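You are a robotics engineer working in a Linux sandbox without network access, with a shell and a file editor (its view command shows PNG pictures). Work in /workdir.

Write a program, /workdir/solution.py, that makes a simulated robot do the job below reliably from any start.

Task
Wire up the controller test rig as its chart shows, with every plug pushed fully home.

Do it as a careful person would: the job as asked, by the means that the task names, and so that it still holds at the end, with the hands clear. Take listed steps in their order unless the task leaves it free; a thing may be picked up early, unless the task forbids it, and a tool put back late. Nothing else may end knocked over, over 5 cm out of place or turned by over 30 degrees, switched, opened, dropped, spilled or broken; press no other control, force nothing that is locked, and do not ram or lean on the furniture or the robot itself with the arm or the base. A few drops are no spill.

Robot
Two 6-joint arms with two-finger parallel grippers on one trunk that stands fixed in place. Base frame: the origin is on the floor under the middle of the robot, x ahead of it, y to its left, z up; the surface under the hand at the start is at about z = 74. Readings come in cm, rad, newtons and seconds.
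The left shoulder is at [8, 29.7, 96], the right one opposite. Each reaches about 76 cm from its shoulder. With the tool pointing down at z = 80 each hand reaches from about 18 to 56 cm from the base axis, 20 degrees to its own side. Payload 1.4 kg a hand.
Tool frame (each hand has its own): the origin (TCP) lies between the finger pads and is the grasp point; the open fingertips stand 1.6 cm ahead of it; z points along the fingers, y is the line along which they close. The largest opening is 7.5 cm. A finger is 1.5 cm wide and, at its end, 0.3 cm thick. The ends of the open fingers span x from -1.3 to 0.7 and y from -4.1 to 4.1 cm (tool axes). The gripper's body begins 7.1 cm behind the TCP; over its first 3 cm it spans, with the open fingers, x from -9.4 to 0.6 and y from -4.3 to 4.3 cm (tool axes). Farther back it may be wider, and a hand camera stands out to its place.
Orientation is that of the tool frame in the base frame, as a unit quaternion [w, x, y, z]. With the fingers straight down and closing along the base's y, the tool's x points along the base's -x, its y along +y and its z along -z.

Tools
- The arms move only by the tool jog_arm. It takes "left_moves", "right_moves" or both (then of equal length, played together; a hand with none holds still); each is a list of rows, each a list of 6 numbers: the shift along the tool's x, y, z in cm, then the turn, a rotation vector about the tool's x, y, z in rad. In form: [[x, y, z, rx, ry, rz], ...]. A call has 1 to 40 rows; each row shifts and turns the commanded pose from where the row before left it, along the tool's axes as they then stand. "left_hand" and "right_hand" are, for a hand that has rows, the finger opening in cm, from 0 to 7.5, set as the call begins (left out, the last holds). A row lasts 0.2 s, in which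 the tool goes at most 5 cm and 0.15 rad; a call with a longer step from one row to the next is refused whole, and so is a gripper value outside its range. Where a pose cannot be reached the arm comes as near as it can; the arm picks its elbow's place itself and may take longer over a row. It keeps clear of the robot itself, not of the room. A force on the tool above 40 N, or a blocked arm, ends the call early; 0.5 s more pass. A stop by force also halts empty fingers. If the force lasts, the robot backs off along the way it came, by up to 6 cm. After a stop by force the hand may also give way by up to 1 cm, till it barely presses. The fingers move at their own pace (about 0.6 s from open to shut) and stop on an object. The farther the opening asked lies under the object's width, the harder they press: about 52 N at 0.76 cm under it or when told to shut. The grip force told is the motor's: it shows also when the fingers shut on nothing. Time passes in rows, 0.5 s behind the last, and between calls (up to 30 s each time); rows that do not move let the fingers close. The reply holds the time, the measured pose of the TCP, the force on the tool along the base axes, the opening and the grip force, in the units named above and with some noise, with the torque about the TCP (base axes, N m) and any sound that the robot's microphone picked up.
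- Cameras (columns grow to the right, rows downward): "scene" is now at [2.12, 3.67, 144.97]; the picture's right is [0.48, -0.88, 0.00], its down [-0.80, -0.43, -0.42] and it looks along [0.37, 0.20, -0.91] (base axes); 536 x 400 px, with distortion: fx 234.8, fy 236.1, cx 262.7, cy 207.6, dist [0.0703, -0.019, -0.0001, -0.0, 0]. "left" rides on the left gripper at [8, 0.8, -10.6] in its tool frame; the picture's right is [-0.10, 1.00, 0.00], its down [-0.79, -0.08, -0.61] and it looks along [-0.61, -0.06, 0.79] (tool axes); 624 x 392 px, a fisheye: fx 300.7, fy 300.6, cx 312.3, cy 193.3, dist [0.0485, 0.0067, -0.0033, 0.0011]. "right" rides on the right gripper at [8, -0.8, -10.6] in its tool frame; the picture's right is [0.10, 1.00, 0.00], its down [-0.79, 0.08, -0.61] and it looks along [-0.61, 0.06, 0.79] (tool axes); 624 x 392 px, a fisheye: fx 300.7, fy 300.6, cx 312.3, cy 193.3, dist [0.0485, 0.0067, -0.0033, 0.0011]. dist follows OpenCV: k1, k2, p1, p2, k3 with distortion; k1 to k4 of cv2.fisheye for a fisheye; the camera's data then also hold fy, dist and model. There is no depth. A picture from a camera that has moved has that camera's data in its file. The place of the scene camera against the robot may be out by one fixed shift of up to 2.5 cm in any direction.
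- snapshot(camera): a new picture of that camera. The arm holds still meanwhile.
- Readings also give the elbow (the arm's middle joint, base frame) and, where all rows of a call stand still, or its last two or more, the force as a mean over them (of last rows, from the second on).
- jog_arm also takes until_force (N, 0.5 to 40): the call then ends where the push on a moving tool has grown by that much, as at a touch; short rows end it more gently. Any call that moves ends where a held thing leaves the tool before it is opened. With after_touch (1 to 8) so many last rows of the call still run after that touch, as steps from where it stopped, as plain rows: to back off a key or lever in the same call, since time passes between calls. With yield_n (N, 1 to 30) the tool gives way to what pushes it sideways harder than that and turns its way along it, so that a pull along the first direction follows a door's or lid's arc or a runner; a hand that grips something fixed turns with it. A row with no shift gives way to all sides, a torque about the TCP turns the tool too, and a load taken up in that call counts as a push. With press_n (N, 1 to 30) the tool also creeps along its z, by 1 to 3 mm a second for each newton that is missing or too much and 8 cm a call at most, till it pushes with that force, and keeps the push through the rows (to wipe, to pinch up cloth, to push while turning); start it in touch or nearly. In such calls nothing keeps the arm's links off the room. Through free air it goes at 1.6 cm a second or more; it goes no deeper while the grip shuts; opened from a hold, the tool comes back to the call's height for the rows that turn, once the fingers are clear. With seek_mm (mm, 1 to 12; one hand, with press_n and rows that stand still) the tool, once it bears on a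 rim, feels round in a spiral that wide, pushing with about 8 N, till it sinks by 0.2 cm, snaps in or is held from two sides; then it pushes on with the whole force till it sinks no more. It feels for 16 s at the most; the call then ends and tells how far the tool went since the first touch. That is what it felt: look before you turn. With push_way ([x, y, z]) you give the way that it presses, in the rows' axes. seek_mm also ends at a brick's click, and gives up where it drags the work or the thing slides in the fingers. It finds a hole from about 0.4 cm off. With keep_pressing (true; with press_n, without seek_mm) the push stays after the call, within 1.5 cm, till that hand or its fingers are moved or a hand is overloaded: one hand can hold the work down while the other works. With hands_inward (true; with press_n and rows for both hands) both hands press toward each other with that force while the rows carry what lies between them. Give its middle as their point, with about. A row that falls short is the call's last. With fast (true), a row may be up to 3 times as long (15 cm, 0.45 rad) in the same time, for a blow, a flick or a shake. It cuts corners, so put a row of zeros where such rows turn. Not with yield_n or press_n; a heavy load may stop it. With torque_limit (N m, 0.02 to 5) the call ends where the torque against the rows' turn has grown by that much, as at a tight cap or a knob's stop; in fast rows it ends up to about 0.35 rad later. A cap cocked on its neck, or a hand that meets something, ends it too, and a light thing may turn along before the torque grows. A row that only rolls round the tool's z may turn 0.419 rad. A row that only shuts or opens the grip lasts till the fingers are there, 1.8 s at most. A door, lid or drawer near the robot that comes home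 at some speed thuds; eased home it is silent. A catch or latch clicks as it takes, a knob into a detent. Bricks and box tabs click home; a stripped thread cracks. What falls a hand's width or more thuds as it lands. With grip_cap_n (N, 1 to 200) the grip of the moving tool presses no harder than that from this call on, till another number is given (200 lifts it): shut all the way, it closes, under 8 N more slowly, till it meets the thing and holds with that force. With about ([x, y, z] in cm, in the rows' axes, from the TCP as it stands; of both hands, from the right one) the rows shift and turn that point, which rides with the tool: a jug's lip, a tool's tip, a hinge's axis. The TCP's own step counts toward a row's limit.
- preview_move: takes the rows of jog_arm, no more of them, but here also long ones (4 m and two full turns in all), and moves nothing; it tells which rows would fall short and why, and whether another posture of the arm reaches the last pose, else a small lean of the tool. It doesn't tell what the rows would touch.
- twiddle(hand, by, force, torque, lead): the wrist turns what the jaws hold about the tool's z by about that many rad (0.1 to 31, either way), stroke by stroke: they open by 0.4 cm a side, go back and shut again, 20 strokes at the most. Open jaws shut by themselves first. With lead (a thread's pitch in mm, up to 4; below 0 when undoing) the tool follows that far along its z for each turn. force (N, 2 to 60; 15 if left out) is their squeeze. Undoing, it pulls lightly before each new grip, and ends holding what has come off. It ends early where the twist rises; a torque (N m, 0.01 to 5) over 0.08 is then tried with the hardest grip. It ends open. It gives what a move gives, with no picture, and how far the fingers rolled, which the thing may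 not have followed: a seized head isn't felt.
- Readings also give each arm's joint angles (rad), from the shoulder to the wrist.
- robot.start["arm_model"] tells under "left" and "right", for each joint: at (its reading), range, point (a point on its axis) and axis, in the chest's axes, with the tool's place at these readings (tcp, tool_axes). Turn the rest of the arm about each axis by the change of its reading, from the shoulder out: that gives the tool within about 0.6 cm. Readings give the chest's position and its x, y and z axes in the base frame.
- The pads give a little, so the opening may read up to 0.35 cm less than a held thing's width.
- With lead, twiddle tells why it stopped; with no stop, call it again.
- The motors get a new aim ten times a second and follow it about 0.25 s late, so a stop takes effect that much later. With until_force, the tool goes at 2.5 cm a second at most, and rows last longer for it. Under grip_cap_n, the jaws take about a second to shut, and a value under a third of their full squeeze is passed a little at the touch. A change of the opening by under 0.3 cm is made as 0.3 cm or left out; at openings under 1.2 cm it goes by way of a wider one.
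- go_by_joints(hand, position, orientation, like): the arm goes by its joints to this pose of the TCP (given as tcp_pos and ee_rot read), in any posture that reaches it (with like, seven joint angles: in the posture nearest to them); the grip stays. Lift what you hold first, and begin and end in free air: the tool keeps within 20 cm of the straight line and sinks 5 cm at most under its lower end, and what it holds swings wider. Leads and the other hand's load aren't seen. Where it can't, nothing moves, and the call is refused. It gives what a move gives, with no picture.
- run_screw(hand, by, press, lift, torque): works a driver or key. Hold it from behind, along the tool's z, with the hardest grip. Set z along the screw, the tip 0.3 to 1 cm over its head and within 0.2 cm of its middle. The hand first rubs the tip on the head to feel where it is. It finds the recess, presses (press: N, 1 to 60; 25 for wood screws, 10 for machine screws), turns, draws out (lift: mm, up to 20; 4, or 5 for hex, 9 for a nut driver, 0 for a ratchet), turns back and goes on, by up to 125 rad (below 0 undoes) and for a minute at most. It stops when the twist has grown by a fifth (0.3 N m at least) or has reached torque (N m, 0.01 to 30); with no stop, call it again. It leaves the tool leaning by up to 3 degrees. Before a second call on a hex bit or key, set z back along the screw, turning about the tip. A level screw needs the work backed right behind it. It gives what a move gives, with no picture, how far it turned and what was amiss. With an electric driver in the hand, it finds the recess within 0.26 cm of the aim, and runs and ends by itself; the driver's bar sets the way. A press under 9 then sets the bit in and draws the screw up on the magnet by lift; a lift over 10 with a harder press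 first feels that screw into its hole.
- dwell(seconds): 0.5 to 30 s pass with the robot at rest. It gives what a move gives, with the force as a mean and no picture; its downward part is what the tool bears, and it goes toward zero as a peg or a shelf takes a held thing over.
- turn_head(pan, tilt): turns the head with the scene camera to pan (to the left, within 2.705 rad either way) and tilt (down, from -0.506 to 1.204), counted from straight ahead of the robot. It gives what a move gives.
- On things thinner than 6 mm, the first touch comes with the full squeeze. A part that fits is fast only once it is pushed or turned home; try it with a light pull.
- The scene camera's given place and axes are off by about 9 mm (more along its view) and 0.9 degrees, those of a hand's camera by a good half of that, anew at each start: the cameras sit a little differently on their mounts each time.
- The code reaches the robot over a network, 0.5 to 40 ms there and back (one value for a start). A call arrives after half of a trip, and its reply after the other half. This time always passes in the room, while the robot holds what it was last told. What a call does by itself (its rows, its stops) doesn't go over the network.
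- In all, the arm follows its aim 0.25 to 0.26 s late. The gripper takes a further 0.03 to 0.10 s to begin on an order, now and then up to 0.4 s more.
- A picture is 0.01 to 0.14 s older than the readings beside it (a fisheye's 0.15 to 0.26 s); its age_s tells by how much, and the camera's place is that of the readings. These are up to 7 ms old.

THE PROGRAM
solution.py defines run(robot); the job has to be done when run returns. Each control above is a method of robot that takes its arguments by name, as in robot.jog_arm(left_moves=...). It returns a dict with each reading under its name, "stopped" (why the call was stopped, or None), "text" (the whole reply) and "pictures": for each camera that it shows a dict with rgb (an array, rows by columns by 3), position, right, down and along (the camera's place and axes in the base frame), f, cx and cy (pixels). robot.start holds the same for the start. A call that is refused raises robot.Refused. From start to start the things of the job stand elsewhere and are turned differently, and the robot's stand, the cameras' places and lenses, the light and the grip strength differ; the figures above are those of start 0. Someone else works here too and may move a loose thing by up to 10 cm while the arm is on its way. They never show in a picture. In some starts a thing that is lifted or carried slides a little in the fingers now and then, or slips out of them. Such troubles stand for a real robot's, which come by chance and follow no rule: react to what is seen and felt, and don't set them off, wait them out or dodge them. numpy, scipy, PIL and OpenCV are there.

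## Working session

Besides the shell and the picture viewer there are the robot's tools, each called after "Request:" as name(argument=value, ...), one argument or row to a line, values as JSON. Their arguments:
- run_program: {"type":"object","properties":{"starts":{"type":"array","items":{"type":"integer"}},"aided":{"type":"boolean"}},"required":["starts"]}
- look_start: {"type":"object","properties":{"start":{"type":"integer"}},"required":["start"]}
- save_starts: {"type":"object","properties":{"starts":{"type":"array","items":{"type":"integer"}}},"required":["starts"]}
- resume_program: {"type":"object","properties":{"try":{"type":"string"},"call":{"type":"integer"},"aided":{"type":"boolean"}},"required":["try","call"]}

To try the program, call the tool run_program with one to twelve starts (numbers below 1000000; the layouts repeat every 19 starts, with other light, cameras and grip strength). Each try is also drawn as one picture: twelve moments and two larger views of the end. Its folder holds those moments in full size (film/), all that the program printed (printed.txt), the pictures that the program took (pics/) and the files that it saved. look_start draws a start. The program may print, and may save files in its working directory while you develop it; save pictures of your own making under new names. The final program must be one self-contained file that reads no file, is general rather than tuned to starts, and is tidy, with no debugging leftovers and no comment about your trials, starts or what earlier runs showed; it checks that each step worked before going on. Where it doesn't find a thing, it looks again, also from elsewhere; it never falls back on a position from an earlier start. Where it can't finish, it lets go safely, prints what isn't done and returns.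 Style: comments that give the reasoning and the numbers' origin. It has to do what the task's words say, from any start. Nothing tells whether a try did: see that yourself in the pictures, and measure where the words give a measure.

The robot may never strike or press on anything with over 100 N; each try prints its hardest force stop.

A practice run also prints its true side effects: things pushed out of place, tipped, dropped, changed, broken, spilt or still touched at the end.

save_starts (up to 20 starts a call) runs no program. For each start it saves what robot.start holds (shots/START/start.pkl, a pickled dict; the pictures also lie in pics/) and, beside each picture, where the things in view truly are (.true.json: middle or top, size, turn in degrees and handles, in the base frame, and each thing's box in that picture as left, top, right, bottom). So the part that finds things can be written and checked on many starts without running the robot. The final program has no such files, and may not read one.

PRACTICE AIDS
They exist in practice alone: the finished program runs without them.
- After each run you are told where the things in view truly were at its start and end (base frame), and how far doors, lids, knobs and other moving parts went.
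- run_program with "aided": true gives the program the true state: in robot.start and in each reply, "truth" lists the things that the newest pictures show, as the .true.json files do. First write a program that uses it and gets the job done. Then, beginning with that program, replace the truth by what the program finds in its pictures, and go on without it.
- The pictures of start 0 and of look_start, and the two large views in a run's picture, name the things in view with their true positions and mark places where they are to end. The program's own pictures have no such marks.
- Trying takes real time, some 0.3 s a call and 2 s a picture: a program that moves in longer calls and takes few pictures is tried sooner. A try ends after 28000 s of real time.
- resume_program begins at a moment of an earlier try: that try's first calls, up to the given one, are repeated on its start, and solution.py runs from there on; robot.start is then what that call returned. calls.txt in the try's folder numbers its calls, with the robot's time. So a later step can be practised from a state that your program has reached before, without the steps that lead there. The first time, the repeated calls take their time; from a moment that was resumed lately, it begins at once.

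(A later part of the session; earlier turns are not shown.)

```bash
cd /workdir && cat tops.sh && sed -n 268,330p src/p5_job.py && ./tops.sh 034_start78 11 12 15 16 18 19
```

```text
#!/bin/bash
# tops.sh RUN i j k ... : selected top views, 3 per row
python - "$@" <<'PY'
import cv2,sys,numpy as np,glob
ims=[]
for a in sys.argv[1:]:
    if 'start' in a: top=cv2.imread(glob.glob('/workdir/runs/%s/tops.png'%a)[0]);continue
    i=int(a);ims.append(top[i//3*306:i//3*306+280,i%3*666:i%3*666+666].copy());cv2.putText(ims[-1],a,(3,275),0,.6,(0,255,255),1)
ims+=[ims[0]*0]*(-len(ims)%3)
cv2.imwrite('/workdir/v/a.png',np.vstack([np.hstack(ims[i:i+3]) for i in range(0,len(ims),3)]))
PY
        tool[:3, 3] = np.r_[where[:2, 3] - (tool @ self.held)[:2, 3], MAT - lowest]
        # An upright hand reaches 9 cm ahead, so it may have to keep farther from the devices.
        tools = (nudged(tool, [-back, 0, 0, 0, 0, 0]) for back in range(9))
        tool = next((drawn for drawn in tools if hand_fits(drawn, self.grip.width + 1.2)), tool)
        arm.move(nudged(tool, [0, 0, max(.6, height - MAT - self.kind.height / 2), 0, 0, 0]), pace=2.5)
        arm.look()
        arm.move(nudged(tool, [0, 0, .8, 0, 0, 0]), pace=1.5)
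        drop = arm.look().tool[2, 3] - tool[2, 3] - .15
        self.check_hold()
        arm.send([nudged(arm.command, [0, 0, -drop, 0, 0, 0])], pace=.3)

    def let_go(self):
        """Open, and rise clear of the plug and the devices."""
        arm = self.arm
        opening = max(arm.reading("finger_gap"), self.grip.width)
        if arm.reading("grip_force") > 5:
            opening = arm.grip(min(7.5, opening + 1.2))
        self.held = None
        here = arm.tool()
        if here[2, 3] < 6:
            raised = nudged(here, [-.2, 0, 1.6, 0, 0, 0])
            arm.send([arm.aim(raised)], pace=.8, rest=0)
            # A stiff cord can turn a plug that is let go, and wedge it between the fingers.
            arm.grip(max([opening] + [wide for wide in (4, 5) if hand_fits(raised, wide)]))
            x, z = here[[0, 2], 3]
            ahead = np.clip(-11 - x, -.3, 4)
            arm.send([arm.aim(nudged(here, step)) for step in
                      ([ahead, 0, max(2, 3 - z), 0, 0, 0], [np.clip(x + ahead, -11, -7) - x, 0, 9 - z, 0, 0, 0])],
                     pace=2.0, rest=0)


# Force (N) and the radius (cm) of a small circling that helps the tip into the mouth.
PUSHES = [(2.5, .25), (3, .4), (7, .2), (12, .15), (16, .15), (19, .2), (22, .2), (25, .25), (28, .25)]


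# ---------------------------------------------------------------- the job

# Where the hands look from: x, y (to each hand's side) and lean. The second view shows the sockets.
VIEWS = [(-16.5, 16, 3), (-9, 14, 3), (-17, 23, -10), (-12, 12, -12)]


class Job:
    def __init__(self, robot):
        self.robot = robot
        self.arms = [Arm(robot, "left"), Arm(robot, "right")]
        self.wiring = None          # the kind of plug for each socket that the chart names
        self.home = set()
        self.setbacks = []          # (kind, place, grip) of each try that failed
        self.laid_aside = []        # the socket of each plug that was laid elsewhere
        self.pulled = set()         # the sockets whose plugs were pulled out to make room
        self.pictures = []

    def read_wiring(self):
        """See the sockets' labels from close by and then the chart, from more places if need be.

        With the hand nearly level and its fingers shut, the camera sees the chart whole under their tips.
        """
        for x, y, z, lean in ((-7, 3, 24, 73), (-3, 0, 22, 70), (-9, 7, 22, 70), (-6, -2, 20, 66)):
            for arm in self.arms:
                close, level = pose([-3, y, 7], hand_axes(35)), pose([x, y, z], hand_axes(lean))
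                if self.wiring is None and arm.allows(close) and arm.allows(level):
                    self.make_way(arm)
                    with contextlib.suppress(Trouble):
```

View /workdir/v/a.png

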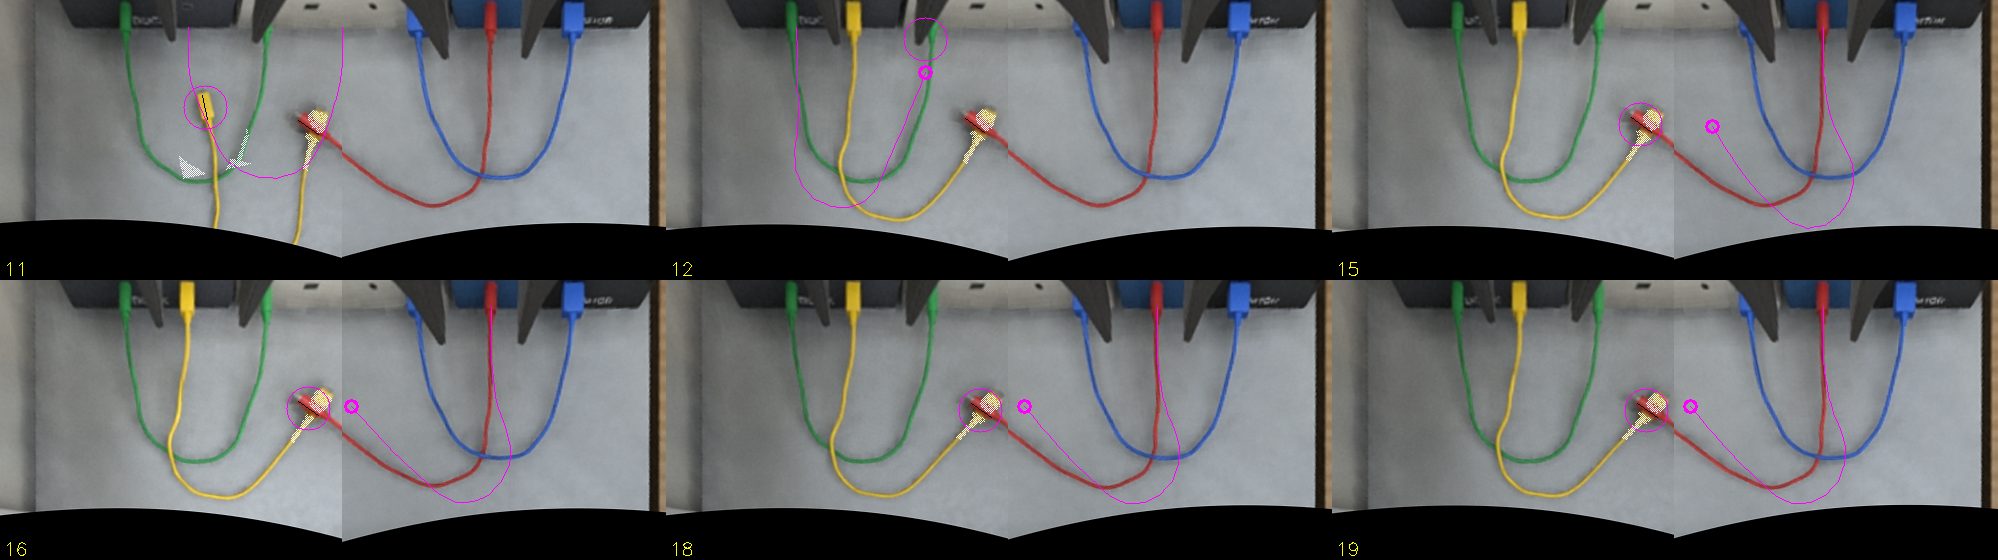

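```bash
cd /workdir && cat src/p1_view.py
```

```text
import contextlib
import copy
import functools
import itertools

import cv2
import numpy as np
from scipy.ndimage import gaussian_filter1d, map_coordinates
from scipy.optimize import least_squares
from scipy.spatial import ConvexHull
from scipy.spatial.transform import Rotation


# ---------------------------------------------------------------- geometry

def turn(vector):
    return Rotation.from_rotvec(vector).as_matrix()


def pose(position=(0, 0, 0), axes=np.eye(3)):
    matrix = np.eye(4)
    matrix[:3, :3], matrix[:3, 3] = axes, position
    return matrix


def place(matrix, points):
    return np.asarray(points, float) @ matrix[:3, :3].T + matrix[:3, 3]


def nudged(matrix, step):
    """The pose shifted by step[:3] and turned about its own origin by step[3:]."""
    return pose(matrix[:3, 3] + step[:3], turn(step[3:]) @ matrix[:3, :3])


def difference(target, origin):
    """The step that nudges origin onto target."""
    spin = Rotation.from_matrix(target[:3, :3] @ origin[:3, :3].T).as_rotvec()
    return np.r_[target[:3, 3] - origin[:3, 3], spin]


def heading(yaw):
    return turn([0, 0, yaw])


def yaw_of(matrix):
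    return np.arctan2(matrix[1, 0], matrix[0, 0])


def hand_axes(lean, yaw=0.0):
    """Fingers down, then leant forward (degrees) and swung about the vertical (rad)."""
    return heading(yaw) @ turn([0, -np.radians(lean), 0]) @ np.diag([-1.0, 1.0, -1.0])


inverse = np.linalg.inv
COLOURS = ("green", "yellow", "red", "blue")


class Picture:
    """A camera's picture with its lens; pose is where the camera is taken to be.

    mat is the colour in which this camera shows the grey mat: its cast, which is taken out.
    """

    def __init__(self, data, mat=(110, 110, 110)):
        self.level = float(np.mean(mat))
        self.rgb = np.ascontiguousarray(data["rgb"] * (self.level / np.array(mat)), np.float32)
        self.grey = cv2.cvtColor(self.rgb, cv2.COLOR_RGB2GRAY)
        axes = np.array([data["right"], data["down"], data["along"]], float).T
        self.read = pose(data["position"], Rotation.from_matrix(axes).as_matrix())
        self.pose = self.read.copy()
        self.focal = np.array([data["f"], data.get("fy", data["f"])])
        self.centre = np.array([data["cx"], data["cy"]])
        self.dist = np.r_[data.get("dist", []), np.zeros(5)]
        self.fisheye = data.get("model") == "fisheye"

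    def pixels(self, points, camera=None):
        camera = self.pose if camera is None else camera
        q = (np.asarray(points, float) - camera[:3, 3]) @ camera[:3, :3]
        k = self.dist
        if self.fisheye:
            r = np.hypot(q[..., 0], q[..., 1]) + 1e-9
            t = np.arctan2(r, q[..., 2])
            gain = t * np.polyval([k[3], k[2], k[1], k[0], 1], t * t) / r
        else:
            depth = np.maximum(q[..., 2], 1e-3)
            r2 = np.minimum((q[..., 0] ** 2 + q[..., 1] ** 2) / depth ** 2, 3.0)
            gain = np.polyval([k[4], k[1], k[0], 1], r2) / depth
        return q[..., :2] * gain[..., None] * self.focal + self.centre

    def tint(self, colour):
        """How strongly each pixel shows a lead's colour; grey things give about 0."""
        r, g, b = np.moveaxis(self.rgb, -1, 0)
        return {"green": g - np.maximum(r, b), "yellow": np.minimum(r, g) - b,
                "red": r - np.maximum(g, b), "blue": b - np.maximum(r, g)}[colour]

    def leads(self):
        """For each colour, how surely (0..1) a pixel belongs to that lead, in light or shade.

        Against the brightness, greys have a tint under 0.1 and the leads one over 0.3,
        or 0.17 where a plug's top mirrors the room.
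        """
        brightness = self.rgb.max(2) + .15 * self.level
        return {colour: np.clip((self.tint(colour) / brightness - .1) / .2, 0, 1) for colour in COLOURS}

    def holds(self, uv, margin=2):
        size = np.array(self.grey.shape[::-1]) - 1
        return np.all((uv > margin) & (uv < size - margin), axis=-1)

    def sample(self, image, points, camera=None):
        uv = self.pixels(points, camera).astype(np.float32)
        return cv2.remap(image, uv[..., 0], uv[..., 1], cv2.INTER_CUBIC)


# ---------------------------------------------------------------- the rig's front
# The four devices stand in a row with their fronts in one plane. The rig frame
# has its origin in the mouth of PAD 2, x into the devices, y to the left, z up.
# The sizes (cm) are those of the equipment, taken from rectified close-ups;
# where the rig stands is found anew in every picture.

MAT = -3.2
# left edge, right edge, top edge, grey value
FRONTS = [(29.85, 12.35, 2.75, 45), (11.8, -11.8, 2.9, 140),
          (-12.65, -20.5, 6.3, 60), (-21.2, -32.9, 2.7, 42)]
# y, and the width and height of the mouth (equal: it is round)
SOCKETS = {"HEADSET": (23.5, .42, .42), "DATA": (17.16, .92, .34),
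           "AUDIO": (9.2, .42, .42), "PAD 1": (4.6, 1.29, .54), "PAD 2": (0.0, 1.29, .54),
           "POWER": (-4.6, .62, .62), "VIDEO": (-9.2, 1.49, .54),
           "12 V": (-16.56, .62, .62), "IN": (-24.95, 1.49, .54)}
# text, y, z, width, height
LABELS = [("HEADSET", 23.47, 1.81, 4.10, .61), ("DATA", 17.18, 1.82, 2.78, .80),
          ("DOCK", 21.16, -1.85, 3.81, .96), ("AUDIO", 9.22, 1.82, 3.45, .78),
          ("PAD", 5.15, 1.81, 2.41, .87), ("PAD", .55, 1.81, 2.41, .87),
          ("2", -1.39, 1.82, .66, .87), ("POWER", -4.57, 1.81, 3.50, .66),
          ("VIDEO", -9.14, 1.82, 3.50, .79), ("SUPPLY", -16.58, 3.31, 4.62, .87),
          ("12", -15.95, 1.83, 1.35, .97), ("V", -17.49, 1.81, .87, 1.02),
          ("IN", -24.92, 1.82, 1.23, 1.05), ("MONITOR", -27.12, -1.85, 4.95, .80)]
DISPLAY = (-16.58, 4.99, 5.99, 1.56)
RES = 20            # px per cm of the drawing: what a hand camera resolves from 15 cm
TOP_LEFT = (36.0, 11.0)
PLANE_Y, PLANE_Z = np.meshgrid(TOP_LEFT[0] - np.arange(76 * RES) / RES,
                               TOP_LEFT[1] - np.arange(19 * RES) / RES)
PLANE = np.stack([np.zeros_like(PLANE_Y), PLANE_Y, PLANE_Z], axis=-1)


def lettering(word):
    """The ink (0..1) of a word in bold capitals, cut to its outline."""
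    ink = np.zeros((160, 110 * len(word) + 60), np.uint8)
    cv2.putText(ink, word, (20, 120), cv2.FONT_HERSHEY_SIMPLEX, 4, 255, 16, cv2.LINE_AA)
    left, top, width, height = cv2.boundingRect(ink)
    return ink[top:top + height, left:left + width].astype(np.float32) / 255


def draw_front():
    """A grey drawing of the fronts, and the boxes (y, z, width, height) of its landmarks."""
    def cover(y, z, width, height):
        dy, dz = abs(PLANE_Y - y) - width / 2, abs(PLANE_Z - z) - height / 2
        outside = np.hypot(PLANE_Y - y, PLANE_Z - z) - width / 2 if width == height else np.maximum(dy, dz)
        return np.clip(0.5 - outside * RES, 0, 1)

    def paint(share, grey):
        drawing[:] += share * (grey - drawing)

    drawing = np.full(PLANE_Y.shape, 90, np.float32)
    marks = []
    for left, right, top, grey in FRONTS:
        paint(cover((left + right) / 2, (top + MAT) / 2, left - right, top - MAT), grey)
    light = drawing > 100
    for y, width, height in SOCKETS.values():
        paint(cover(y, 0, width + .16, height + .16), 110)
        paint(cover(y, 0, width, height), 28)
        marks.append((y, 0, width + .7, height + .7))
    for text, y, z, width, height in LABELS:
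        ink = cv2.GaussianBlur(np.pad(lettering(text), 10), (0, 0), 2)
        rows, columns = np.array(ink.shape) - 20
        u = (y - PLANE_Y) / width * columns + columns / 2 + 9.5
        v = (z - PLANE_Z) / height * rows + rows / 2 + 9.5
        paint(cv2.remap(ink, u.astype(np.float32), v.astype(np.float32), cv2.INTER_LINEAR),
              np.where(light, 28, 170))
        marks.append((y, z, width + .4, height + .5))
    paint(cover(*DISPLAY), 18)
    y, z, width, height = DISPLAY
    marks += [(y + side * (width / 2 - .3), z, 1.4, height + .5) for side in (1, -1)]
    return drawing, marks


def window(box, grow=0):
    """The part of the drawing that a box covers, grown by some pixels."""
    y, z, width, height = box
    u, v = round((TOP_LEFT[0] - y) * RES), round((TOP_LEFT[1] - z) * RES)
    du, dv = round(width * RES / 2) + grow, round(height * RES / 2) + grow
    return slice(v - dv, v + dv + 1), slice(u - du, u + du + 1)


DRAWING, MARKS = draw_front()


def summit(before, at, after):
    """Where a parabola through three neighbouring values peaks."""
    return (before - after) / (2 * np.minimum(before - 2 * at + after, -1e-9))


def match_marks(picture, reach):
    """For each landmark in view: its correlation at all shifts up to reach (px)."""
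    maps = {}
    for box in MARKS:
        if picture.holds(picture.pixels(PLANE[window(box)][[0, -1], [0, -1]])).all():
            # The drawing is blurred as much as the camera's 0.8 px blur this spot of the front.
            uv = picture.pixels([0, *box[:2]] + np.diag([0, 1.0, 1.0]))
            blur = np.clip(.8 * RES / np.linalg.norm(uv[1:] - uv[0], axis=1), .7, 6)
            drawn = cv2.GaussianBlur(DRAWING[window(box, 12)], (0, 0), blur[0], sigmaY=blur[1])[12:-12, 12:-12]
            seen = picture.sample(picture.grey, PLANE[window(box, reach)])
            maps[box] = cv2.matchTemplate(seen, drawn, cv2.TM_CCOEFF_NORMED)
    return maps


def peak_shift(scores):
    """The best shift (y, z in cm) in a correlation map and its score, 0 if on the rim."""
    v, u = np.unravel_index(scores.argmax(), scores.shape)
    reach = len(scores) // 2
    if max(abs(u - reach), abs(v - reach)) == reach:
        return np.zeros(2), 0.0
    shift = reach - np.array([u + summit(*scores[v, u - 1:u + 2]), v + summit(*scores[v - 1:v + 2, u])])
    return shift / RES, scores[v, u]


def locate(picture, slack):
    """Refine picture.pose from the landmarks on the fronts; returns how many agree.

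    slack is how far (cm, rad) the given pose may be out.
    """
    prior = picture.pose.copy()
    weights = 1 / np.repeat(slack, 3)
    # All landmarks vote for one shift first, since alike sockets repeat every 4.6 cm.
    maps = match_marks(picture, int(min(4, 3 * slack[0] + 90 * slack[1]) * RES))
    if len(maps) < 3:
        return 0
    votes = sum(np.maximum(cv2.dilate(m, np.ones((7, 7))), 0) ** 3 for m in maps.values())
    picture.pose[1:3, 3] -= peak_shift(cv2.GaussianBlur(votes, (0, 0), 2))[0]
    step = difference(picture.pose, prior)
    for reach, least, spread in ((20, .7, 1.5), (14, .65, 1.0), (7, .65, .3), (4, .7, .15)):
        points, seen, trust = [], [], []
        for box, scores in match_marks(picture, reach).items():
            shift, score = peak_shift(scores)
            if score > least:
                points.append([0, box[0], box[1]])
                seen.append(picture.pixels(np.r_[0, box[:2] + shift]))
                # A half hidden landmark correlates worse and its peak is less sure.
                trust.append(min(1.0, .1 / (1 - score + 1e-6)))
        if len(points) < 3:
            picture.pose = prior
            return 0
        trust = np.array(trust)[:, None] / spread

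        def misses(x):
            return picture.pixels(points, nudged(prior, x)) - seen

        for _ in range(3):
            soft = trust / np.sqrt(1 + ((misses(step) * trust) ** 2).sum(1, keepdims=True) / 4)
            step = least_squares(lambda x: np.r_[(misses(x) * soft).ravel(), x * weights], step, method="lm").x
        picture.pose = nudged(prior, step)
    return int((np.linalg.norm(misses(step), axis=1) < .6).sum())


def search_front(picture):
    """Locate a picture with no idea where the rig stands; returns how many landmarks agree.

    The tester's white front with its five sockets is looked for on upright planes
    at all distances, a little turned and tilted, since the wrist may be out by 6 degrees.
    """
    coarse = 5
    box = window((0, .4, 22.6, 4.4))
    template = cv2.GaussianBlur(DRAWING, (0, 0), 4)[box][::RES // coarse, ::RES // coarse]
    y, z = np.meshgrid(np.arange(50, -50, -1 / coarse), np.arange(9, -9, -1 / coarse))
    plane = np.stack([0 * y, y, z], axis=-1)
    # A faint checker keeps blank areas, whose correlation is 0 / 0, from winning.
    checker = (np.indices(y.shape).sum(0) % 2 * 4).astype(np.float32)
    eye = picture.read[:3, 3]
    trials = []
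    for distance in np.geomspace(18, 50, 24):
        for yaw in np.radians([-16, -8, 0, 8, 16]):
            for roll in np.radians([-5, -2.5, 0, 2.5, 5]):
                frame = pose([*eye[:2], 77], heading(yaw) @ turn([roll, 0, 0])) @ pose([distance, 0, 0])
                seen = picture.sample(picture.grey, plane, inverse(frame) @ picture.read)
                seen = cv2.GaussianBlur(seen, (0, 0), .8) + checker
                scores = cv2.matchTemplate(seen, template, cv2.TM_CCOEFF_NORMED)
                _, score, _, (u, v) = cv2.minMaxLoc(scores)
                trials.append((score, frame @ pose(plane[v, u] - PLANE[box][0, 0])))
    results = []
    for _, frame in sorted(trials, key=lambda trial: -trial[0])[:6]:
        picture.pose = inverse(frame) @ picture.read
        locate(picture, (5.0, .15))
        results.append((locate(picture, (5.0, .15)), picture.pose))
    count, picture.pose = max(results, key=lambda result: result[0])
    return count
```

```bash
cd /workdir && cat src/p2_shape.py src/p2b_chart.py
```

```text
# ---------------------------------------------------------------- outlines

def section(x, width, height, radius):
    """Points round a rounded rectangle that stands across the x axis."""
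    quarter = np.arange(24) // 6
    angle = (quarter + np.arange(24) % 6 / 5) * np.pi / 2
    y = np.where(quarter % 3 == 0, 1, -1) * (width / 2 - radius) + radius * np.cos(angle)
    z = np.where(quarter < 2, 1, -1) * (height / 2 - radius) + radius * np.sin(angle)
    return np.stack([np.full(24, x), y, z], axis=1)


def cone(x0, radius0, x1, radius1):
    return np.vstack([section(x, 2 * r, 2 * r, r) for x, r in ((x0, radius0), (x1, radius1))])


class Kind:
    """A kind of plug. Its frame: x along it, the origin on the shoulder behind the metal tip."""

    def __init__(self, colour, width, height, length, tip, relief=1.02):
        self.colour, self.width, self.height, self.length, self.tip = colour, width, height, length, tip
        radius = width / 2 if width == height else .23
        body = np.vstack([section(x, width, height, radius) for x in (0, -length)])
        end = -length - relief
        # Body and strain relief are measured; the cord hides the relief's end.
        self.parts = [body, cone(-length, .41, end, .27)]
        self.covers = [cone(end + .1, .3, end - 1, .3)]

    def fit(self, picture, prior, slack, reaches, solids=()):
        """Fit this plug's outline; only edges with none of its colour beyond them count."""
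        ground = np.clip(1.25 - 4 * cv2.blur(picture.leads[self.colour], (2, 2)), 0, 1)
        return fit_outline(picture, picture.tint(self.colour), ground,
                           (self.parts, self.covers, solids), prior, slack, reaches)


KINDS = {"audio": Kind("green", 1.05, 1.05, 2.7, 1.5, relief=1.22),
         "slim": Kind("yellow", 1.35, 1.0, 2.75, .7), "wide": Kind("yellow", 1.66, 1.11, 2.76, 1.0),
         "barrel": Kind("red", 1.17, 1.17, 2.7, 1.1), "video": Kind("blue", 2.07, 1.22, 2.76, 1.0)}


def outline(picture, where, parts, covers, solids=()):
    """Points along the silhouette of convex parts: on the thing, in the picture, and their normals.

    Points are left out where a cover lies before or behind them, or a solid before them.
    """
    hulls = []
    for vertices in parts + covers:
        uv = picture.pixels(place(where, vertices))
        order = cv2.convexHull(uv.astype(np.float32), returnPoints=False)[:, 0]
        along = np.roll(uv[order], -1, 0) - uv[order]
        length = np.linalg.norm(along, axis=1) + 1e-9
        hulls.append((vertices[order], uv[order], along[:, ::-1] * [1, -1] / length[:, None], length))
    found = []
    for k, (vertices, uv, normals, length) in enumerate(hulls[:len(parts)]):
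        run = np.r_[0, np.cumsum(length)]
        marks = np.arange(.5, run[-1], max(1.0, run[-1] / 120))
        edge = np.searchsorted(run, marks) - 1
        share = ((marks - run[edge]) / length[edge])[:, None]
        points = vertices[edge] * (1 - share) + np.roll(vertices, -1, 0)[edge] * share
        at = picture.pixels(place(where, points))
        free = picture.holds(at, 4)
        for _, corners, sides, _ in hulls[:k] + hulls[k + 1:]:
            free &= (((at + normals[edge])[:, None] - corners) * sides).sum(2).max(1) > 1.5
        rays = np.linspace(place(where, points), picture.pose[:3, 3], 80)[1:25]
        for solid in solids:
            faces = ConvexHull(solid).equations
            free &= (rays @ faces[:, :3].T + faces[:, 3]).max(2).min(0) > 0
        found.append((points[free], at[free], normals[edge][free]))
    return [np.concatenate(column) for column in zip(*found)]


def find_edges(field, ground, at, normals, reach):
    """How far along each normal the field drops most toward the ground, and by how much."""
    offsets = np.arange(-reach - 3, reach + 3.01, .25)
    uv = at[:, None] + normals[:, None] * offsets[:, None]
    profile, beyond = (map_coordinates(image, [uv[..., 1], uv[..., 0]], order=1, mode="nearest")
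                       for image in (field, ground))
    slope = -gaussian_filter1d(profile, 3.2, axis=1, order=1, mode="nearest")
    peaks = (slope[:, 12:-12] > slope[:, 11:-13]) & (slope[:, 12:-12] >= slope[:, 13:-11])
    drops = (profile[:, 3:-21] - profile[:, 21:-3]) * beyond[:, 24:] * peaks
    row, i = np.arange(len(at)), drops.argmax(1) + 12
    fine = np.clip(summit(slope[row, i - 1], slope[row, i], slope[row, i + 1]), -1, 1)
    return offsets[i] + .25 * fine, drops.max(1)


def fit_outline(picture, field, ground, shape, prior, slack, reaches):
    """Move a shape from prior till its silhouette lies on the edges of the field.

    slack says how far (cm, rad; in the shape's own axes) prior may be out: six
    numbers, or a matrix whose columns are such steps. Returns the pose and the
    share of the silhouette that has an edge within 0.8 px.
    """
    basis = np.diag(slack) if np.ndim(slack) == 1 else slack
    state, share = np.zeros(6), 0.0

    def moved(x):
        step = basis @ x
        return prior @ pose(step[:3], turn(step[3:]))

    for reach in reaches:
        points, at, normals = outline(picture, moved(state), *shape)
        if len(points) < 15:
            return prior, 0.0
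        offset, drop = find_edges(field, ground, at, normals, reach)
        good = drop > max(.09 * picture.level, .15 * np.percentile(drop, 80))
        if good.sum() < 10:
            return prior, 0.0

        def misses(x):
            return (((picture.pixels(place(moved(x), points)) - at) * normals).sum(1) - offset)[good]

        for _ in range(3):
            miss = misses(state)
            slopes = np.stack([(misses(state + 1e-3 * e) - miss) / 1e-3 for e in np.eye(6)], axis=1)
            # Neighbouring edge points share their errors, so each counts as if 1 px unsure.
            weight = 1 / (1 + (miss / (.08 * reach ** 2 + .25)) ** 2)
            normal = slopes.T @ (slopes * weight[:, None]) + np.eye(6)
            state = state - np.linalg.solve(normal, slopes.T @ (weight * miss) + state)
        share = (abs(misses(state)) < .8).sum() / len(points)
    return moved(state), share


# The corner of the fingertips that is lowest when the hand leans forward (tool frame).
CORNER = np.array([.55, 0, 1.6])


def finger_parts(opening):
    """The last 2.6 cm of both wedge-shaped fingers in the tool frame, and their roots."""
    def level(side, z, near, far, thick_near, thick_far):
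        return [(x, side * (opening / 2 + y), z)
                for x, y in ((near, 0), (far, 0), (near, thick_near), (far, thick_far))]

    tips = [level(s, 1.6, .55, -.58, .28, .28) + level(s, -1, .55, -2.66, .74, .6) for s in (1, -1)]
    roots = [level(s, -.9, .7, -2.66, .85, .7) + level(s, -4, .7, -6, 3, 3) for s in (1, -1)]
    return list(np.array(tips)), list(np.array(roots))


def find_mount(pictures, mount, opening):
    """Where the camera really sits on the hand, from the open fingertips in its pictures.

    The fingers stay put from picture to picture, so in the brightest of all they
    stand dark against a light ground. Returns the mount and how well it fits.
    """
    picture = copy.copy(pictures[0])
    picture.pose = mount
    dark = -np.max([p.rgb.max(2) for p in pictures], axis=0)
    fingers = finger_parts(opening)
    points, _, normals = outline(picture, pose(), *fingers)
    shifts = np.mgrid[-1.6:1.7:.16, -1.3:1.4:.16, -1.6:1.7:.32].reshape(3, -1).T
    at = picture.pixels(points[::3] + shifts[:, None])
    soft = cv2.GaussianBlur(dark, (0, 0), 1.5)
    inner, outer = (map_coordinates(soft, (at + side * normals[::3]).T[::-1], order=1, mode="nearest")
                    for side in (-3, 3))
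    start = shifts[np.clip(inner - outer, -60, 60).sum(0).argmax()]
    tool, share = fit_outline(picture, dark, np.ones_like(dark), fingers, pose(start),
                              [1, 1, 1, .005, .005, .005], (8, 5, 3, 2, 1.5))
    return inverse(tool) @ mount, share


# ---------------------------------------------------------------- plugs on the mat

TOP_RES = 8         # px per cm of the view from above
TOP_X, TOP_Y = np.meshgrid(-np.arange(34 * TOP_RES) / TOP_RES,
                           40 - np.arange(80 * TOP_RES) / TOP_RES, indexing="ij")
ABOVE = np.stack([TOP_X, TOP_Y, np.full(TOP_X.shape, MAT + .5)], axis=-1)


def plug_stencil(kind, yaw):
    """Weights that add up to 1 on a plug with its cord and clear mat around it."""
    ahead, left = -np.mgrid[-4 * TOP_RES:4 * TOP_RES + 1, -4 * TOP_RES:4 * TOP_RES + 1] / TOP_RES
    along = ahead * np.cos(yaw) + left * np.sin(yaw)
    across = abs(left * np.cos(yaw) - ahead * np.sin(yaw))
    body = (abs(along) < 1.3) & (across < kind.width / 2 - .05)
    cord = (along < -1.6) & (along > -3.2) & (across < .2)
    sides = (abs(along) < 1.3) & (abs(across - kind.width / 2 - .6) < .3)
    ahead = (abs(along - 2.4) < .6) & (across < kind.width / 2)
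    behind = (abs(along + 2.6) < .6) & (abs(across - .85) < .3)
    return sum(weight * area / area.sum() for weight, area in
               ((.8, body), (.2, cord), (-.35, sides), (-.25, ahead), (-.2, behind))).astype(np.float32)


def fit_lying(picture, kind, guess, reaches):
    """Fit a plug that lies on the mat; its height and tilt have little freedom."""
    prior = pose([*guess[:2, 3], MAT + kind.height / 2], heading(yaw_of(guess)))
    return kind.fit(picture, prior, [.7, .7, .02, .01, .015, .3], reaches)


def girth(picture, colour, where):
    """How wide a lying plug's body is, to 0.05 cm. Blur adds 0.17 cm, and a slanting view some of its side."""
    x, y = np.meshgrid(np.linspace(-2.2, -.5, 10), np.arange(-1.4, 1.4, .04), indexing="ij")
    shown = picture.sample(picture.leads[colour], place(where, np.stack([x, y, 0 * x], -1))) > .9
    _, across, up = place(inverse(where), picture.pose[:3, 3])
    return .04 * np.median(shown.sum(1)) - .17 - .65 * (across / up) ** 2


def find_plugs(picture, names):
    """The plugs of these kinds, all of one colour, on the mat: (fit, name of kind, pose), best first."""
    colour = KINDS[names[0]].colour
    shown = picture.sample(picture.leads[colour], ABOVE)
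    yaws = np.radians(np.arange(-180, 180, 12))
    scores = np.array([cv2.filter2D(shown, -1, plug_stencil(KINDS[names[0]], yaw),
                                    borderType=cv2.BORDER_CONSTANT) for yaw in yaws])
    best = scores.max(0)
    found = []
    for _ in range(5):
        v, u = np.unravel_index(best.argmax(), best.shape)
        if best[v, u] < .5:
            break
        middle, yaw = ABOVE[v, u], yaws[scores[:, v, u].argmax()]
        best[np.linalg.norm(ABOVE - middle, axis=-1) < 1.6] = 0
        fits = []
        for name in names:
            for way in (yaw, yaw + np.pi):
                guess = pose(middle, heading(way)) @ pose([1.35, 0, 0])
                where, share = fit_lying(picture, KINDS[name], guess, (5, 3, 2, 1.5))
                # A stiff cord seldom lets a plug face away from the rig.
                fits.append((share - .1 * (way != yaw) - .15 * (where[0, 0] < -.3), name, where))
        # A slim outline can fit the top of a wide plug, so the width decides between kinds.
        width = girth(picture, colour, max(fits, key=lambda fit: fit[0])[2])
        found.append(min(fits, key=lambda fit: (abs(KINDS[fit[1]].width - width), -fit[0])))
    plugs = []
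    for fit in sorted(found, key=lambda fit: -fit[0]):
        # A strain relief can pass for a small plug that faces backward, inside the real one.
        if fit[0] > .45 and all(axis_gap(fit[2], other[2]) > .8 for other in plugs):
            plugs.append(fit)
    return plugs


def axis_gap(first, second):
    """The least distance between two plugs' axes, from shoulder to strain relief."""
    axis = np.linspace([0, 0, 0], [-3.7, 0, 0], 12)
    return np.linalg.norm(place(first, axis)[:, None] - place(second, axis), axis=2).min()


def fit_plugged(picture, kind, socket):
    """Fit a plug that sits in a socket, at whatever depth it shows best."""
    fits = [kind.fit(picture, pose([x, SOCKETS[socket][0], 0]), [.4, .06, .02, .01, .01, .04], (4, 3, 2, 1.5))
            for x in (0, -.5, -1)]
    return max(fits, key=lambda fit: fit[1])


def fit_near(picture, kind, where, slack, opening, reaches):
    """Fit a plug near or between the fingers, at the distance that a view from above gave.

    One camera can't tell a shift along its line of sight. A leant hand's camera grazes
    the mat, so 1 mm of error in its height would make 3 mm in distance; the plug's
    height is left free instead. slack is for: sideways, upward, roll, pitch, yaw.
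    """
    rise = np.cross(place(inverse(where), picture.pose[:3, 3]), [0, 1, 0]) * [.3, 0, 1]
    basis = np.diag([0, *slack])
    basis[:3, 2] = slack[1] * rise / np.linalg.norm(rise)
    fingers = [place(picture.tool, part) for part in finger_parts(opening)[0]]
    return kind.fit(picture, where, basis, reaches, fingers)


# ---------------------------------------------------------------- the chart
# It hangs on the wall behind the rig. Each row has a line in a lead's colour between two
# dark boxes. The lower word in a box is printed like the label over the socket that it names.

# The kind of plug that each socket's mouth is shaped for.
TAKES = {"HEADSET": "audio", "DATA": "slim", "AUDIO": "audio", "PAD 1": "wide", "PAD 2": "wide",
         "POWER": "barrel", "VIDEO": "video", "12 V": "barrel", "IN": "video"}
WALL_Y, WALL_Z = np.meshgrid(np.arange(35, -30, -.1), np.arange(48, 2, -.1))
BACK_WALL = np.stack([np.full_like(WALL_Y, 25), WALL_Y, WALL_Z], axis=-1)


def label(picture, socket):
    """The label over a socket as light ink on a dark ground, cut to its outline."""
    patch = picture.sample(picture.grey, PLANE[window((SOCKETS[socket][0], 1.82, 4.4, 1.3))])
    ink = abs(patch - np.median(patch[[0, -1]]))
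    left, top, width, height = cv2.boundingRect(cv2.dilate((ink >= .45 * ink.max()).astype(np.uint8), np.ones((3, 5))))
    return ink[top:top + height, left:left + width]


def chart_row(picture, colour):
    """The boxes at both ends of the longest thin line of a colour, each at a range of sizes."""
    shown = (picture.sample(picture.leads[colour], BACK_WALL) > .5).astype(np.uint8)
    _, _, boxes, middles = cv2.connectedComponentsWithStats(shown)
    lines = [(width, *middle) for (_, _, width, height, _), middle in zip(boxes, middles)
             if width > max(60, 6 * height)]
    if not lines:
        return []
    length, u, v = max(lines)
    grey = picture.sample(picture.grey, BACK_WALL)
    # In lengths of the line, a box is 0.8 wide and its lower word lies 0.07 under the line.
    patches = [cv2.getRectSubPix(grey, (length, length // 3), (u + side * .9 * length, v + .07 * length))
               for side in (-1, 1)]
    return [[cv2.resize(patch, None, fx=size / length, fy=size / length) for size in np.geomspace(92, 175, 40)]
            for patch in patches]


def likeness(box, ink):
    """How well a label shows in a box. Its worst quarter counts, since two may differ by one digit only."""
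    part = ink.shape[1] // 4
    return max(np.min([cv2.matchTemplate(patch[:, k * part:(k - 3) * part or None], ink[:, k * part:(k + 1) * part],
                                         cv2.TM_CCOEFF_NORMED) for k in range(4)], axis=0).max() for patch in box)


def read_chart(chart, front):
    """The kind of plug for each socket that the chart names; None if a row can't be read beyond doubt.

    A lead can only join sockets that its two plugs fit. Where that leaves a choice, its row decides.
    """
    wiring = {}
    for colour in COLOURS:
        kinds = {name for name, kind in KINDS.items() if kind.colour == colour}
        pairs = [pair for pair in itertools.combinations(TAKES, 2) if {TAKES[socket] for socket in pair} == kinds]
        if len(pairs) > 1:
            boxes = chart_row(chart, colour)
            if not boxes:
                return None
            scores = [max(likeness(left, label(front, a)) + likeness(right, label(front, b))
                          for left, right in (boxes, boxes[::-1])) for a, b in pairs]
            log(None, 'chart', colour, pairs, np.round(scores, 3))  #DBG
            # The right words correlate by about 0.9 each, and a wrong digit costs 0.15 to 0.3.
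            second, best = np.argsort(scores)[-2:]
            if scores[best] < max(1.4, scores[second] + .08):
                return None
            pairs = [pairs[best]]
        wiring.update((socket, TAKES[socket]) for socket in pairs[0])
    return wiring
```

```bash
cd /workdir && cat src/p3_arm.py; tail -8 src/p5_job.py
```

```text
# ---------------------------------------------------------------- the arms

STILL = np.zeros(6)
WALL = 35.3         # the wall beside the dock (rig frame), less 0.4 cm of air


class Chain:
    """An arm's six joints, from the model that the robot gives."""

    JOINTS = [0, 1, 3, 4, 5, 6]     # the third entry is no joint on this arm

    def __init__(self, start, side):
        model = start["arm_model"][side]
        self.at, self.point, self.axis, self.range = (
            np.array(model[key])[self.JOINTS] for key in ("at", "point", "axis", "range"))
        self.chest = pose(start["chest position"], np.array(start["chest axes"]).T)
        self.tool = pose(model["tcp"], Rotation.from_matrix(np.array(model["tool_axes"]).T).as_matrix())

    def joints(self, angles):
        """The tool's pose, a point on each joint's axis and these axes, in the base frame."""
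        link, points, axes = self.chest, [], []
        for spin, point, axis in zip(turn(self.axis * (angles - self.at)[:, None]), self.point, self.axis):
            points.append(place(link, point))
            axes.append(link[:3, :3] @ axis)
            link = link @ pose(point - spin @ point, spin)
        return link @ self.tool, np.array(points), np.array(axes)

    def forward(self, angles):
        """The tool's pose, and its step for a turn of each joint."""
        tool, points, axes = self.joints(angles)
        return tool, np.hstack([np.cross(axes, tool[:3, 3] - points), axes]).T

    def solve(self, goal, angles):
        for _ in range(15):
            tool, slopes = self.forward(angles)
            step = np.linalg.lstsq(slopes, difference(goal, tool), 1e-4)[0]
            angles = angles + np.clip(step, -.4, .4)
            if abs(step).max() < 1e-3:
                break
        return angles

    def allows(self, goal, angles):
        """Whether these angles put the tool at the goal, and are 0.06 rad within their ranges."""
        return (abs(difference(goal, self.forward(angles)[0])).max() < .01
                and np.all(abs(angles - self.range.mean(1)) < np.ptp(self.range, axis=1) / 2 - .06))

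    def wrist(self, angles):
        """The middles of the wrist's two motors, which stand out beside the hand when it is turned."""
        _, points, axes = self.joints(angles)
        return np.array([points[3], points[4] + 4 * axes[4] * np.sign(axes[4] @ (points[4] - points[5]))])


class Trouble(Exception):
    """A step did not work; the job looks at the bench again and goes on from what it sees."""


class Arm:
    """One arm. Its goals are true poses of the tool in the rig frame.

    The motors' readings are out by millimetres and degrees, mostly by a fixed offset
    in each joint. Every picture that shows the rig refines these offsets; what they
    leave unexplained, about 1.5 mm, is taken from the last picture. The tool also
    lags behind what it is sent; a command here is where it should come to rest.
    """

    # N cm/rad, from the lag of each joint against its torque. The wrist is 25 times softer.
    STIFFNESS = np.array([400, 400, 400, 15, 15, 15]) * 100.0
    SCATTER = np.diag(np.repeat([.2, .007], 3) ** 2)    # of a located pose about the offsets' one

    def __init__(self, robot, side):
        self.robot, self.side = robot, side
        self.sign = 1 if side == "left" else -1
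        self.reply = robot.start
        self.chain = Chain(robot.start, side)
        self.command = self.read()
        self.first_picture = Picture(robot.start["pictures"][side])
        self.mount = self.given_mount = inverse(self.read()) @ self.first_picture.read
        self.frame = pose()         # base frame to rig frame
        self.offsets = np.zeros(12)     # of the six joints, then of the frame
        self.doubt = np.diag(np.repeat([.02, .08, 2, .01], 3) ** 2)
        self.residue = STILL
        self.sounds = ""
        self.mat = (110, 110, 110)

    def reading(self, name):
        return np.array(self.reply[f"{self.side}_{name}"])

    def read(self):
        w, x, y, z = self.reading("ee_rot")
        return pose(self.reading("tcp_pos"), Rotation.from_quat([x, y, z, w]).as_matrix())

    def angles(self):
        return self.reading("joint angles")[Chain.JOINTS]

    def slopes(self, read):
        """The step from a read pose to the true one for each of the offsets."""
        return np.hstack([self.chain.forward(self.chain.solve(read, self.angles()))[1], np.eye(6)])

    def error(self, read):
        return self.slopes(read) @ self.offsets + self.residue

    def learn(self, picture):
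        """Take in a located picture, as a Kalman filter does."""
        read = picture.read @ inverse(self.given_mount)
        seen, slopes = difference(picture.pose @ inverse(self.mount), self.frame @ read), self.slopes(read)
        if picture.marks >= 8:
            gain = self.doubt @ slopes.T @ inverse(slopes @ self.doubt @ slopes.T + self.SCATTER)
            self.offsets = self.offsets + gain @ (seen - slopes @ self.offsets)
            self.doubt = self.doubt - gain @ slopes @ self.doubt
        self.residue = seen - slopes @ self.offsets

    def tool(self):
        return nudged(self.frame @ self.read(), self.error(self.read()))

    def aim(self, goal):
        """The command (base frame) that brings the tool to a goal."""
        read = true = inverse(self.frame) @ goal
        for _ in range(3):
            read = nudged(true, -self.error(read))
        return read

    def loaded(self, goal, force, point):
        """The command that holds the tool at a goal while it exerts a force at a point (tool frame).

        A command that merely lies ahead of the tool would bend the soft wrist and
        turn the push downward, so each joint is led by its own share of the load.
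        """
        angles = self.chain.solve(self.aim(goal), self.angles())
        torques = self.chain.forward(angles)[1].T @ np.r_[force, np.cross(goal[:3, :3] @ point, force)]
        return self.chain.forward(angles + torques / self.STIFFNESS)[0]

    def rows(self, commands, pace):
        """Rows that lead from the present command through the given ones, pace cm at most each."""
        rows = []
        for start, end in zip([self.command] + commands, commands):
            step = difference(end, start)
            count = int(max(np.linalg.norm(step[:3]) / pace, np.linalg.norm(step[3:]) / .14)) + 1
            for k in range(count):
                axes = nudged(start, step * k / count)[:3, :3]
                rows.append(np.r_[step[:3] @ axes, step[3:] @ axes] / count)
        return rows

    def jog(self, rows, opening=None, **options):
        """Run rows and keep track of the commanded pose; returns why they were stopped."""
        if len(rows) > 40:
            return self.jog(rows[:40], opening, **options) or self.jog(rows[40:], **options)
        options[self.side + "_moves"] = [row.tolist() for row in rows]
        if opening is not None:
            options[self.side + "_hand"] = float(opening)
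        self.reply = self.robot.jog_arm(**options)
        self.sounds += str(self.reply.get("heard", ""))
        command = functools.reduce(np.matmul, [pose(row[:3], turn(row[3:])) for row in rows], self.command)
        stopped = self.reply["stopped"] or ("out of reach" if "out of reach" in self.reply["text"] else None)
        # A call that ends early makes the measured pose the commanded one.
        self.command = self.read() if stopped else command
        log(self, 'jog', len(rows), opening, stopped)  #DBG
        return stopped

    def send(self, commands, pace=4.0, rest=2, **options):
        """Go through commands; the rows of rest let the arm stop before a picture is taken."""
        return self.jog(self.rows(commands, pace) + [STILL] * rest, **options)

    def settling(self, goal, point):
        """Commands that rock the tool less and less about a point of it (tool frame), and end at the goal.

        This works every joint loose from its friction, so the tool comes to rest within
        0.6 mm of its aim; without it, small corrections do nothing and then overshoot.
        """
        command = self.aim(goal)
        centre = place(command, point)
        spins = [turn([0, angle, angle]) for angle in np.repeat([.04, -.028, .018, -.01, .004], 2)]
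        return [pose(centre - spin @ centre, spin) @ command for spin in spins] + [command]

    def move(self, *goals, about=None, **options):
        """Go through goals in free air; with about, settle that point exactly on the last."""
        commands = [self.aim(goal) for goal in goals] + ([] if about is None else self.settling(goals[-1], about))
        stopped = self.send(commands, **options)
        miss = difference(self.command, self.read())
        log(self, 'lag', D(miss))  #DBG
        # Rows are steps, so this corrects the next move. Friction makes a single miss 1 to 2 mm unsure.
        self.command = nudged(self.command, -.6 * miss)
        if stopped or np.linalg.norm(miss[:3]) > 2.5:
            log(self, 'MISS', D(miss), self.tool()[:3, 3], self.angles())  #DBG
            raise Trouble(f"the {self.side} arm did not get where it was sent")

    def allows(self, goal):
        """Whether the joints reach this pose, with the wrist's motors (3.6 cm in radius) off the wall."""
        command = self.aim(goal)
        angles = self.chain.solve(command, self.angles())
        wrist = place(goal @ inverse(command), self.chain.wrist(angles))
        return self.chain.allows(command, angles) and wrist[:, 1].max() + 3.6 < WALL

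    def perch(self, x, y, lean, **options):
        """Go high over the mat. The wrist's pitch runs out up there, so it may stay lower and nearer its shoulder."""
        shoulder = place(self.frame @ self.chain.chest, self.chain.point[0])[1]
        goals = (pose([x - .3 * k, np.clip(shoulder, y - k, y + k), 20 - .45 * k], hand_axes(lean + .5 * k))
                 for k in range(18))
        self.residue = STILL
        goal = next(filter(self.allows, goals), self.tool())
        self.send([self.aim(goal)], **options)

    def grip(self, opening):
        self.jog([STILL] * 3, opening)
        return float(self.reading("finger_gap"))

    def reaches(self, *goals):
        """Whether the arm can go through these goals without meeting its limits or the robot."""
        rows = self.rows([self.aim(goal) for goal in goals], 8.0)
        if len(rows) > 40:
            return False
        reply = self.robot.preview_move(**{self.side + "_moves": [row.tolist() for row in rows]})
        log(self, 'preview', reply["text"][:200])  #DBG
        return "fall short" not in reply["text"]

    def snapshot(self):
        reply = self.robot.snapshot(camera=self.side)
        self.sounds += str(reply.get("heard", ""))
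        return Picture(reply["pictures"][self.side], self.mat)

    def look(self):
        """A picture, placed in the rig frame by the landmarks if enough of them show."""
        picture = self.snapshot()
        read = picture.read @ inverse(self.given_mount)
        guess = nudged(self.frame @ read, self.error(read)) @ self.mount
        picture.pose = guess.copy()
        slopes = self.slopes(read)
        slack = np.sqrt(np.diag(slopes @ self.doubt @ slopes.T + 3 * self.SCATTER)).reshape(2, 3).max(1)
        picture.marks = locate(picture, slack)
        if picture.marks < 5:
            # The guess may be worse than thought: a load bends the wrist by more than its motors read.
            again = copy.copy(picture)
            again.pose = guess.copy()
            again.marks = locate(again, 3 * slack)
            picture = again if again.marks >= 5 else picture
        # Three or four landmarks may be mistaken ones; they count if they bear the guess out.
        surprise = abs(difference(picture.pose, guess)) / np.repeat(slack, 3)
        log(self, 'look', picture.marks, D(difference(picture.pose @ inverse(self.mount), guess @ inverse(self.mount))), slack * [10, 57])  #DBG
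        if picture.marks >= 5 or (picture.marks >= 3 and surprise.max() < 2.5):
            self.learn(picture)
        else:
            picture.pose = guess
        picture.tool = picture.pose @ inverse(self.mount)
        return picture

    def find_rig(self, places):
        """Look for the rig from these places (base frame), then learn how the camera sits."""
        pictures = [self.first_picture]
        for position, lean in places:
            self.send([pose(position, hand_axes(lean))], rest=3, opening=7.5)
            pictures.append(self.snapshot())
            pictures[-1].marks = search_front(pictures[-1])
            if pictures[-1].marks >= 10:
                break
        else:
            raise Trouble("the test rig was not found")
        picture = pictures[-1]
        self.frame = pose(picture.pose[:3, 3] - picture.read[:3, 3])
        # Over the light mat the dark fingers show best.
        for x, lean in ((-17, 3), (-14, -8)):
            self.perch(x, 16 * self.sign, lean)
            pictures.append(self.snapshot())
        above = self.tool() @ self.mount
        seen = picture.holds(picture.pixels(ABOVE, above))
        self.mat = np.median(pictures[-1].sample(pictures[-1].rgb, ABOVE, above)[seen], axis=0) + 1
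        mount, share = find_mount(pictures, self.mount, float(self.reading("finger_gap")))
        log(self, 'mount', share, D(difference(mount, self.mount)), self.frame[:3, 3], self.mat)  #DBG
        if share < .5:
            raise Trouble(f"the {self.side} hand's camera does not show its fingers")
        self.mount = mount
        self.learn(picture)
    job = Job(robot)
    try:
        job.find_rig()
        job.read_wiring()
        job.wire()
        print("All plugs are home.")
    except (Trouble, robot.Refused) as trouble:
        print(f"Not done: {trouble}.")
```

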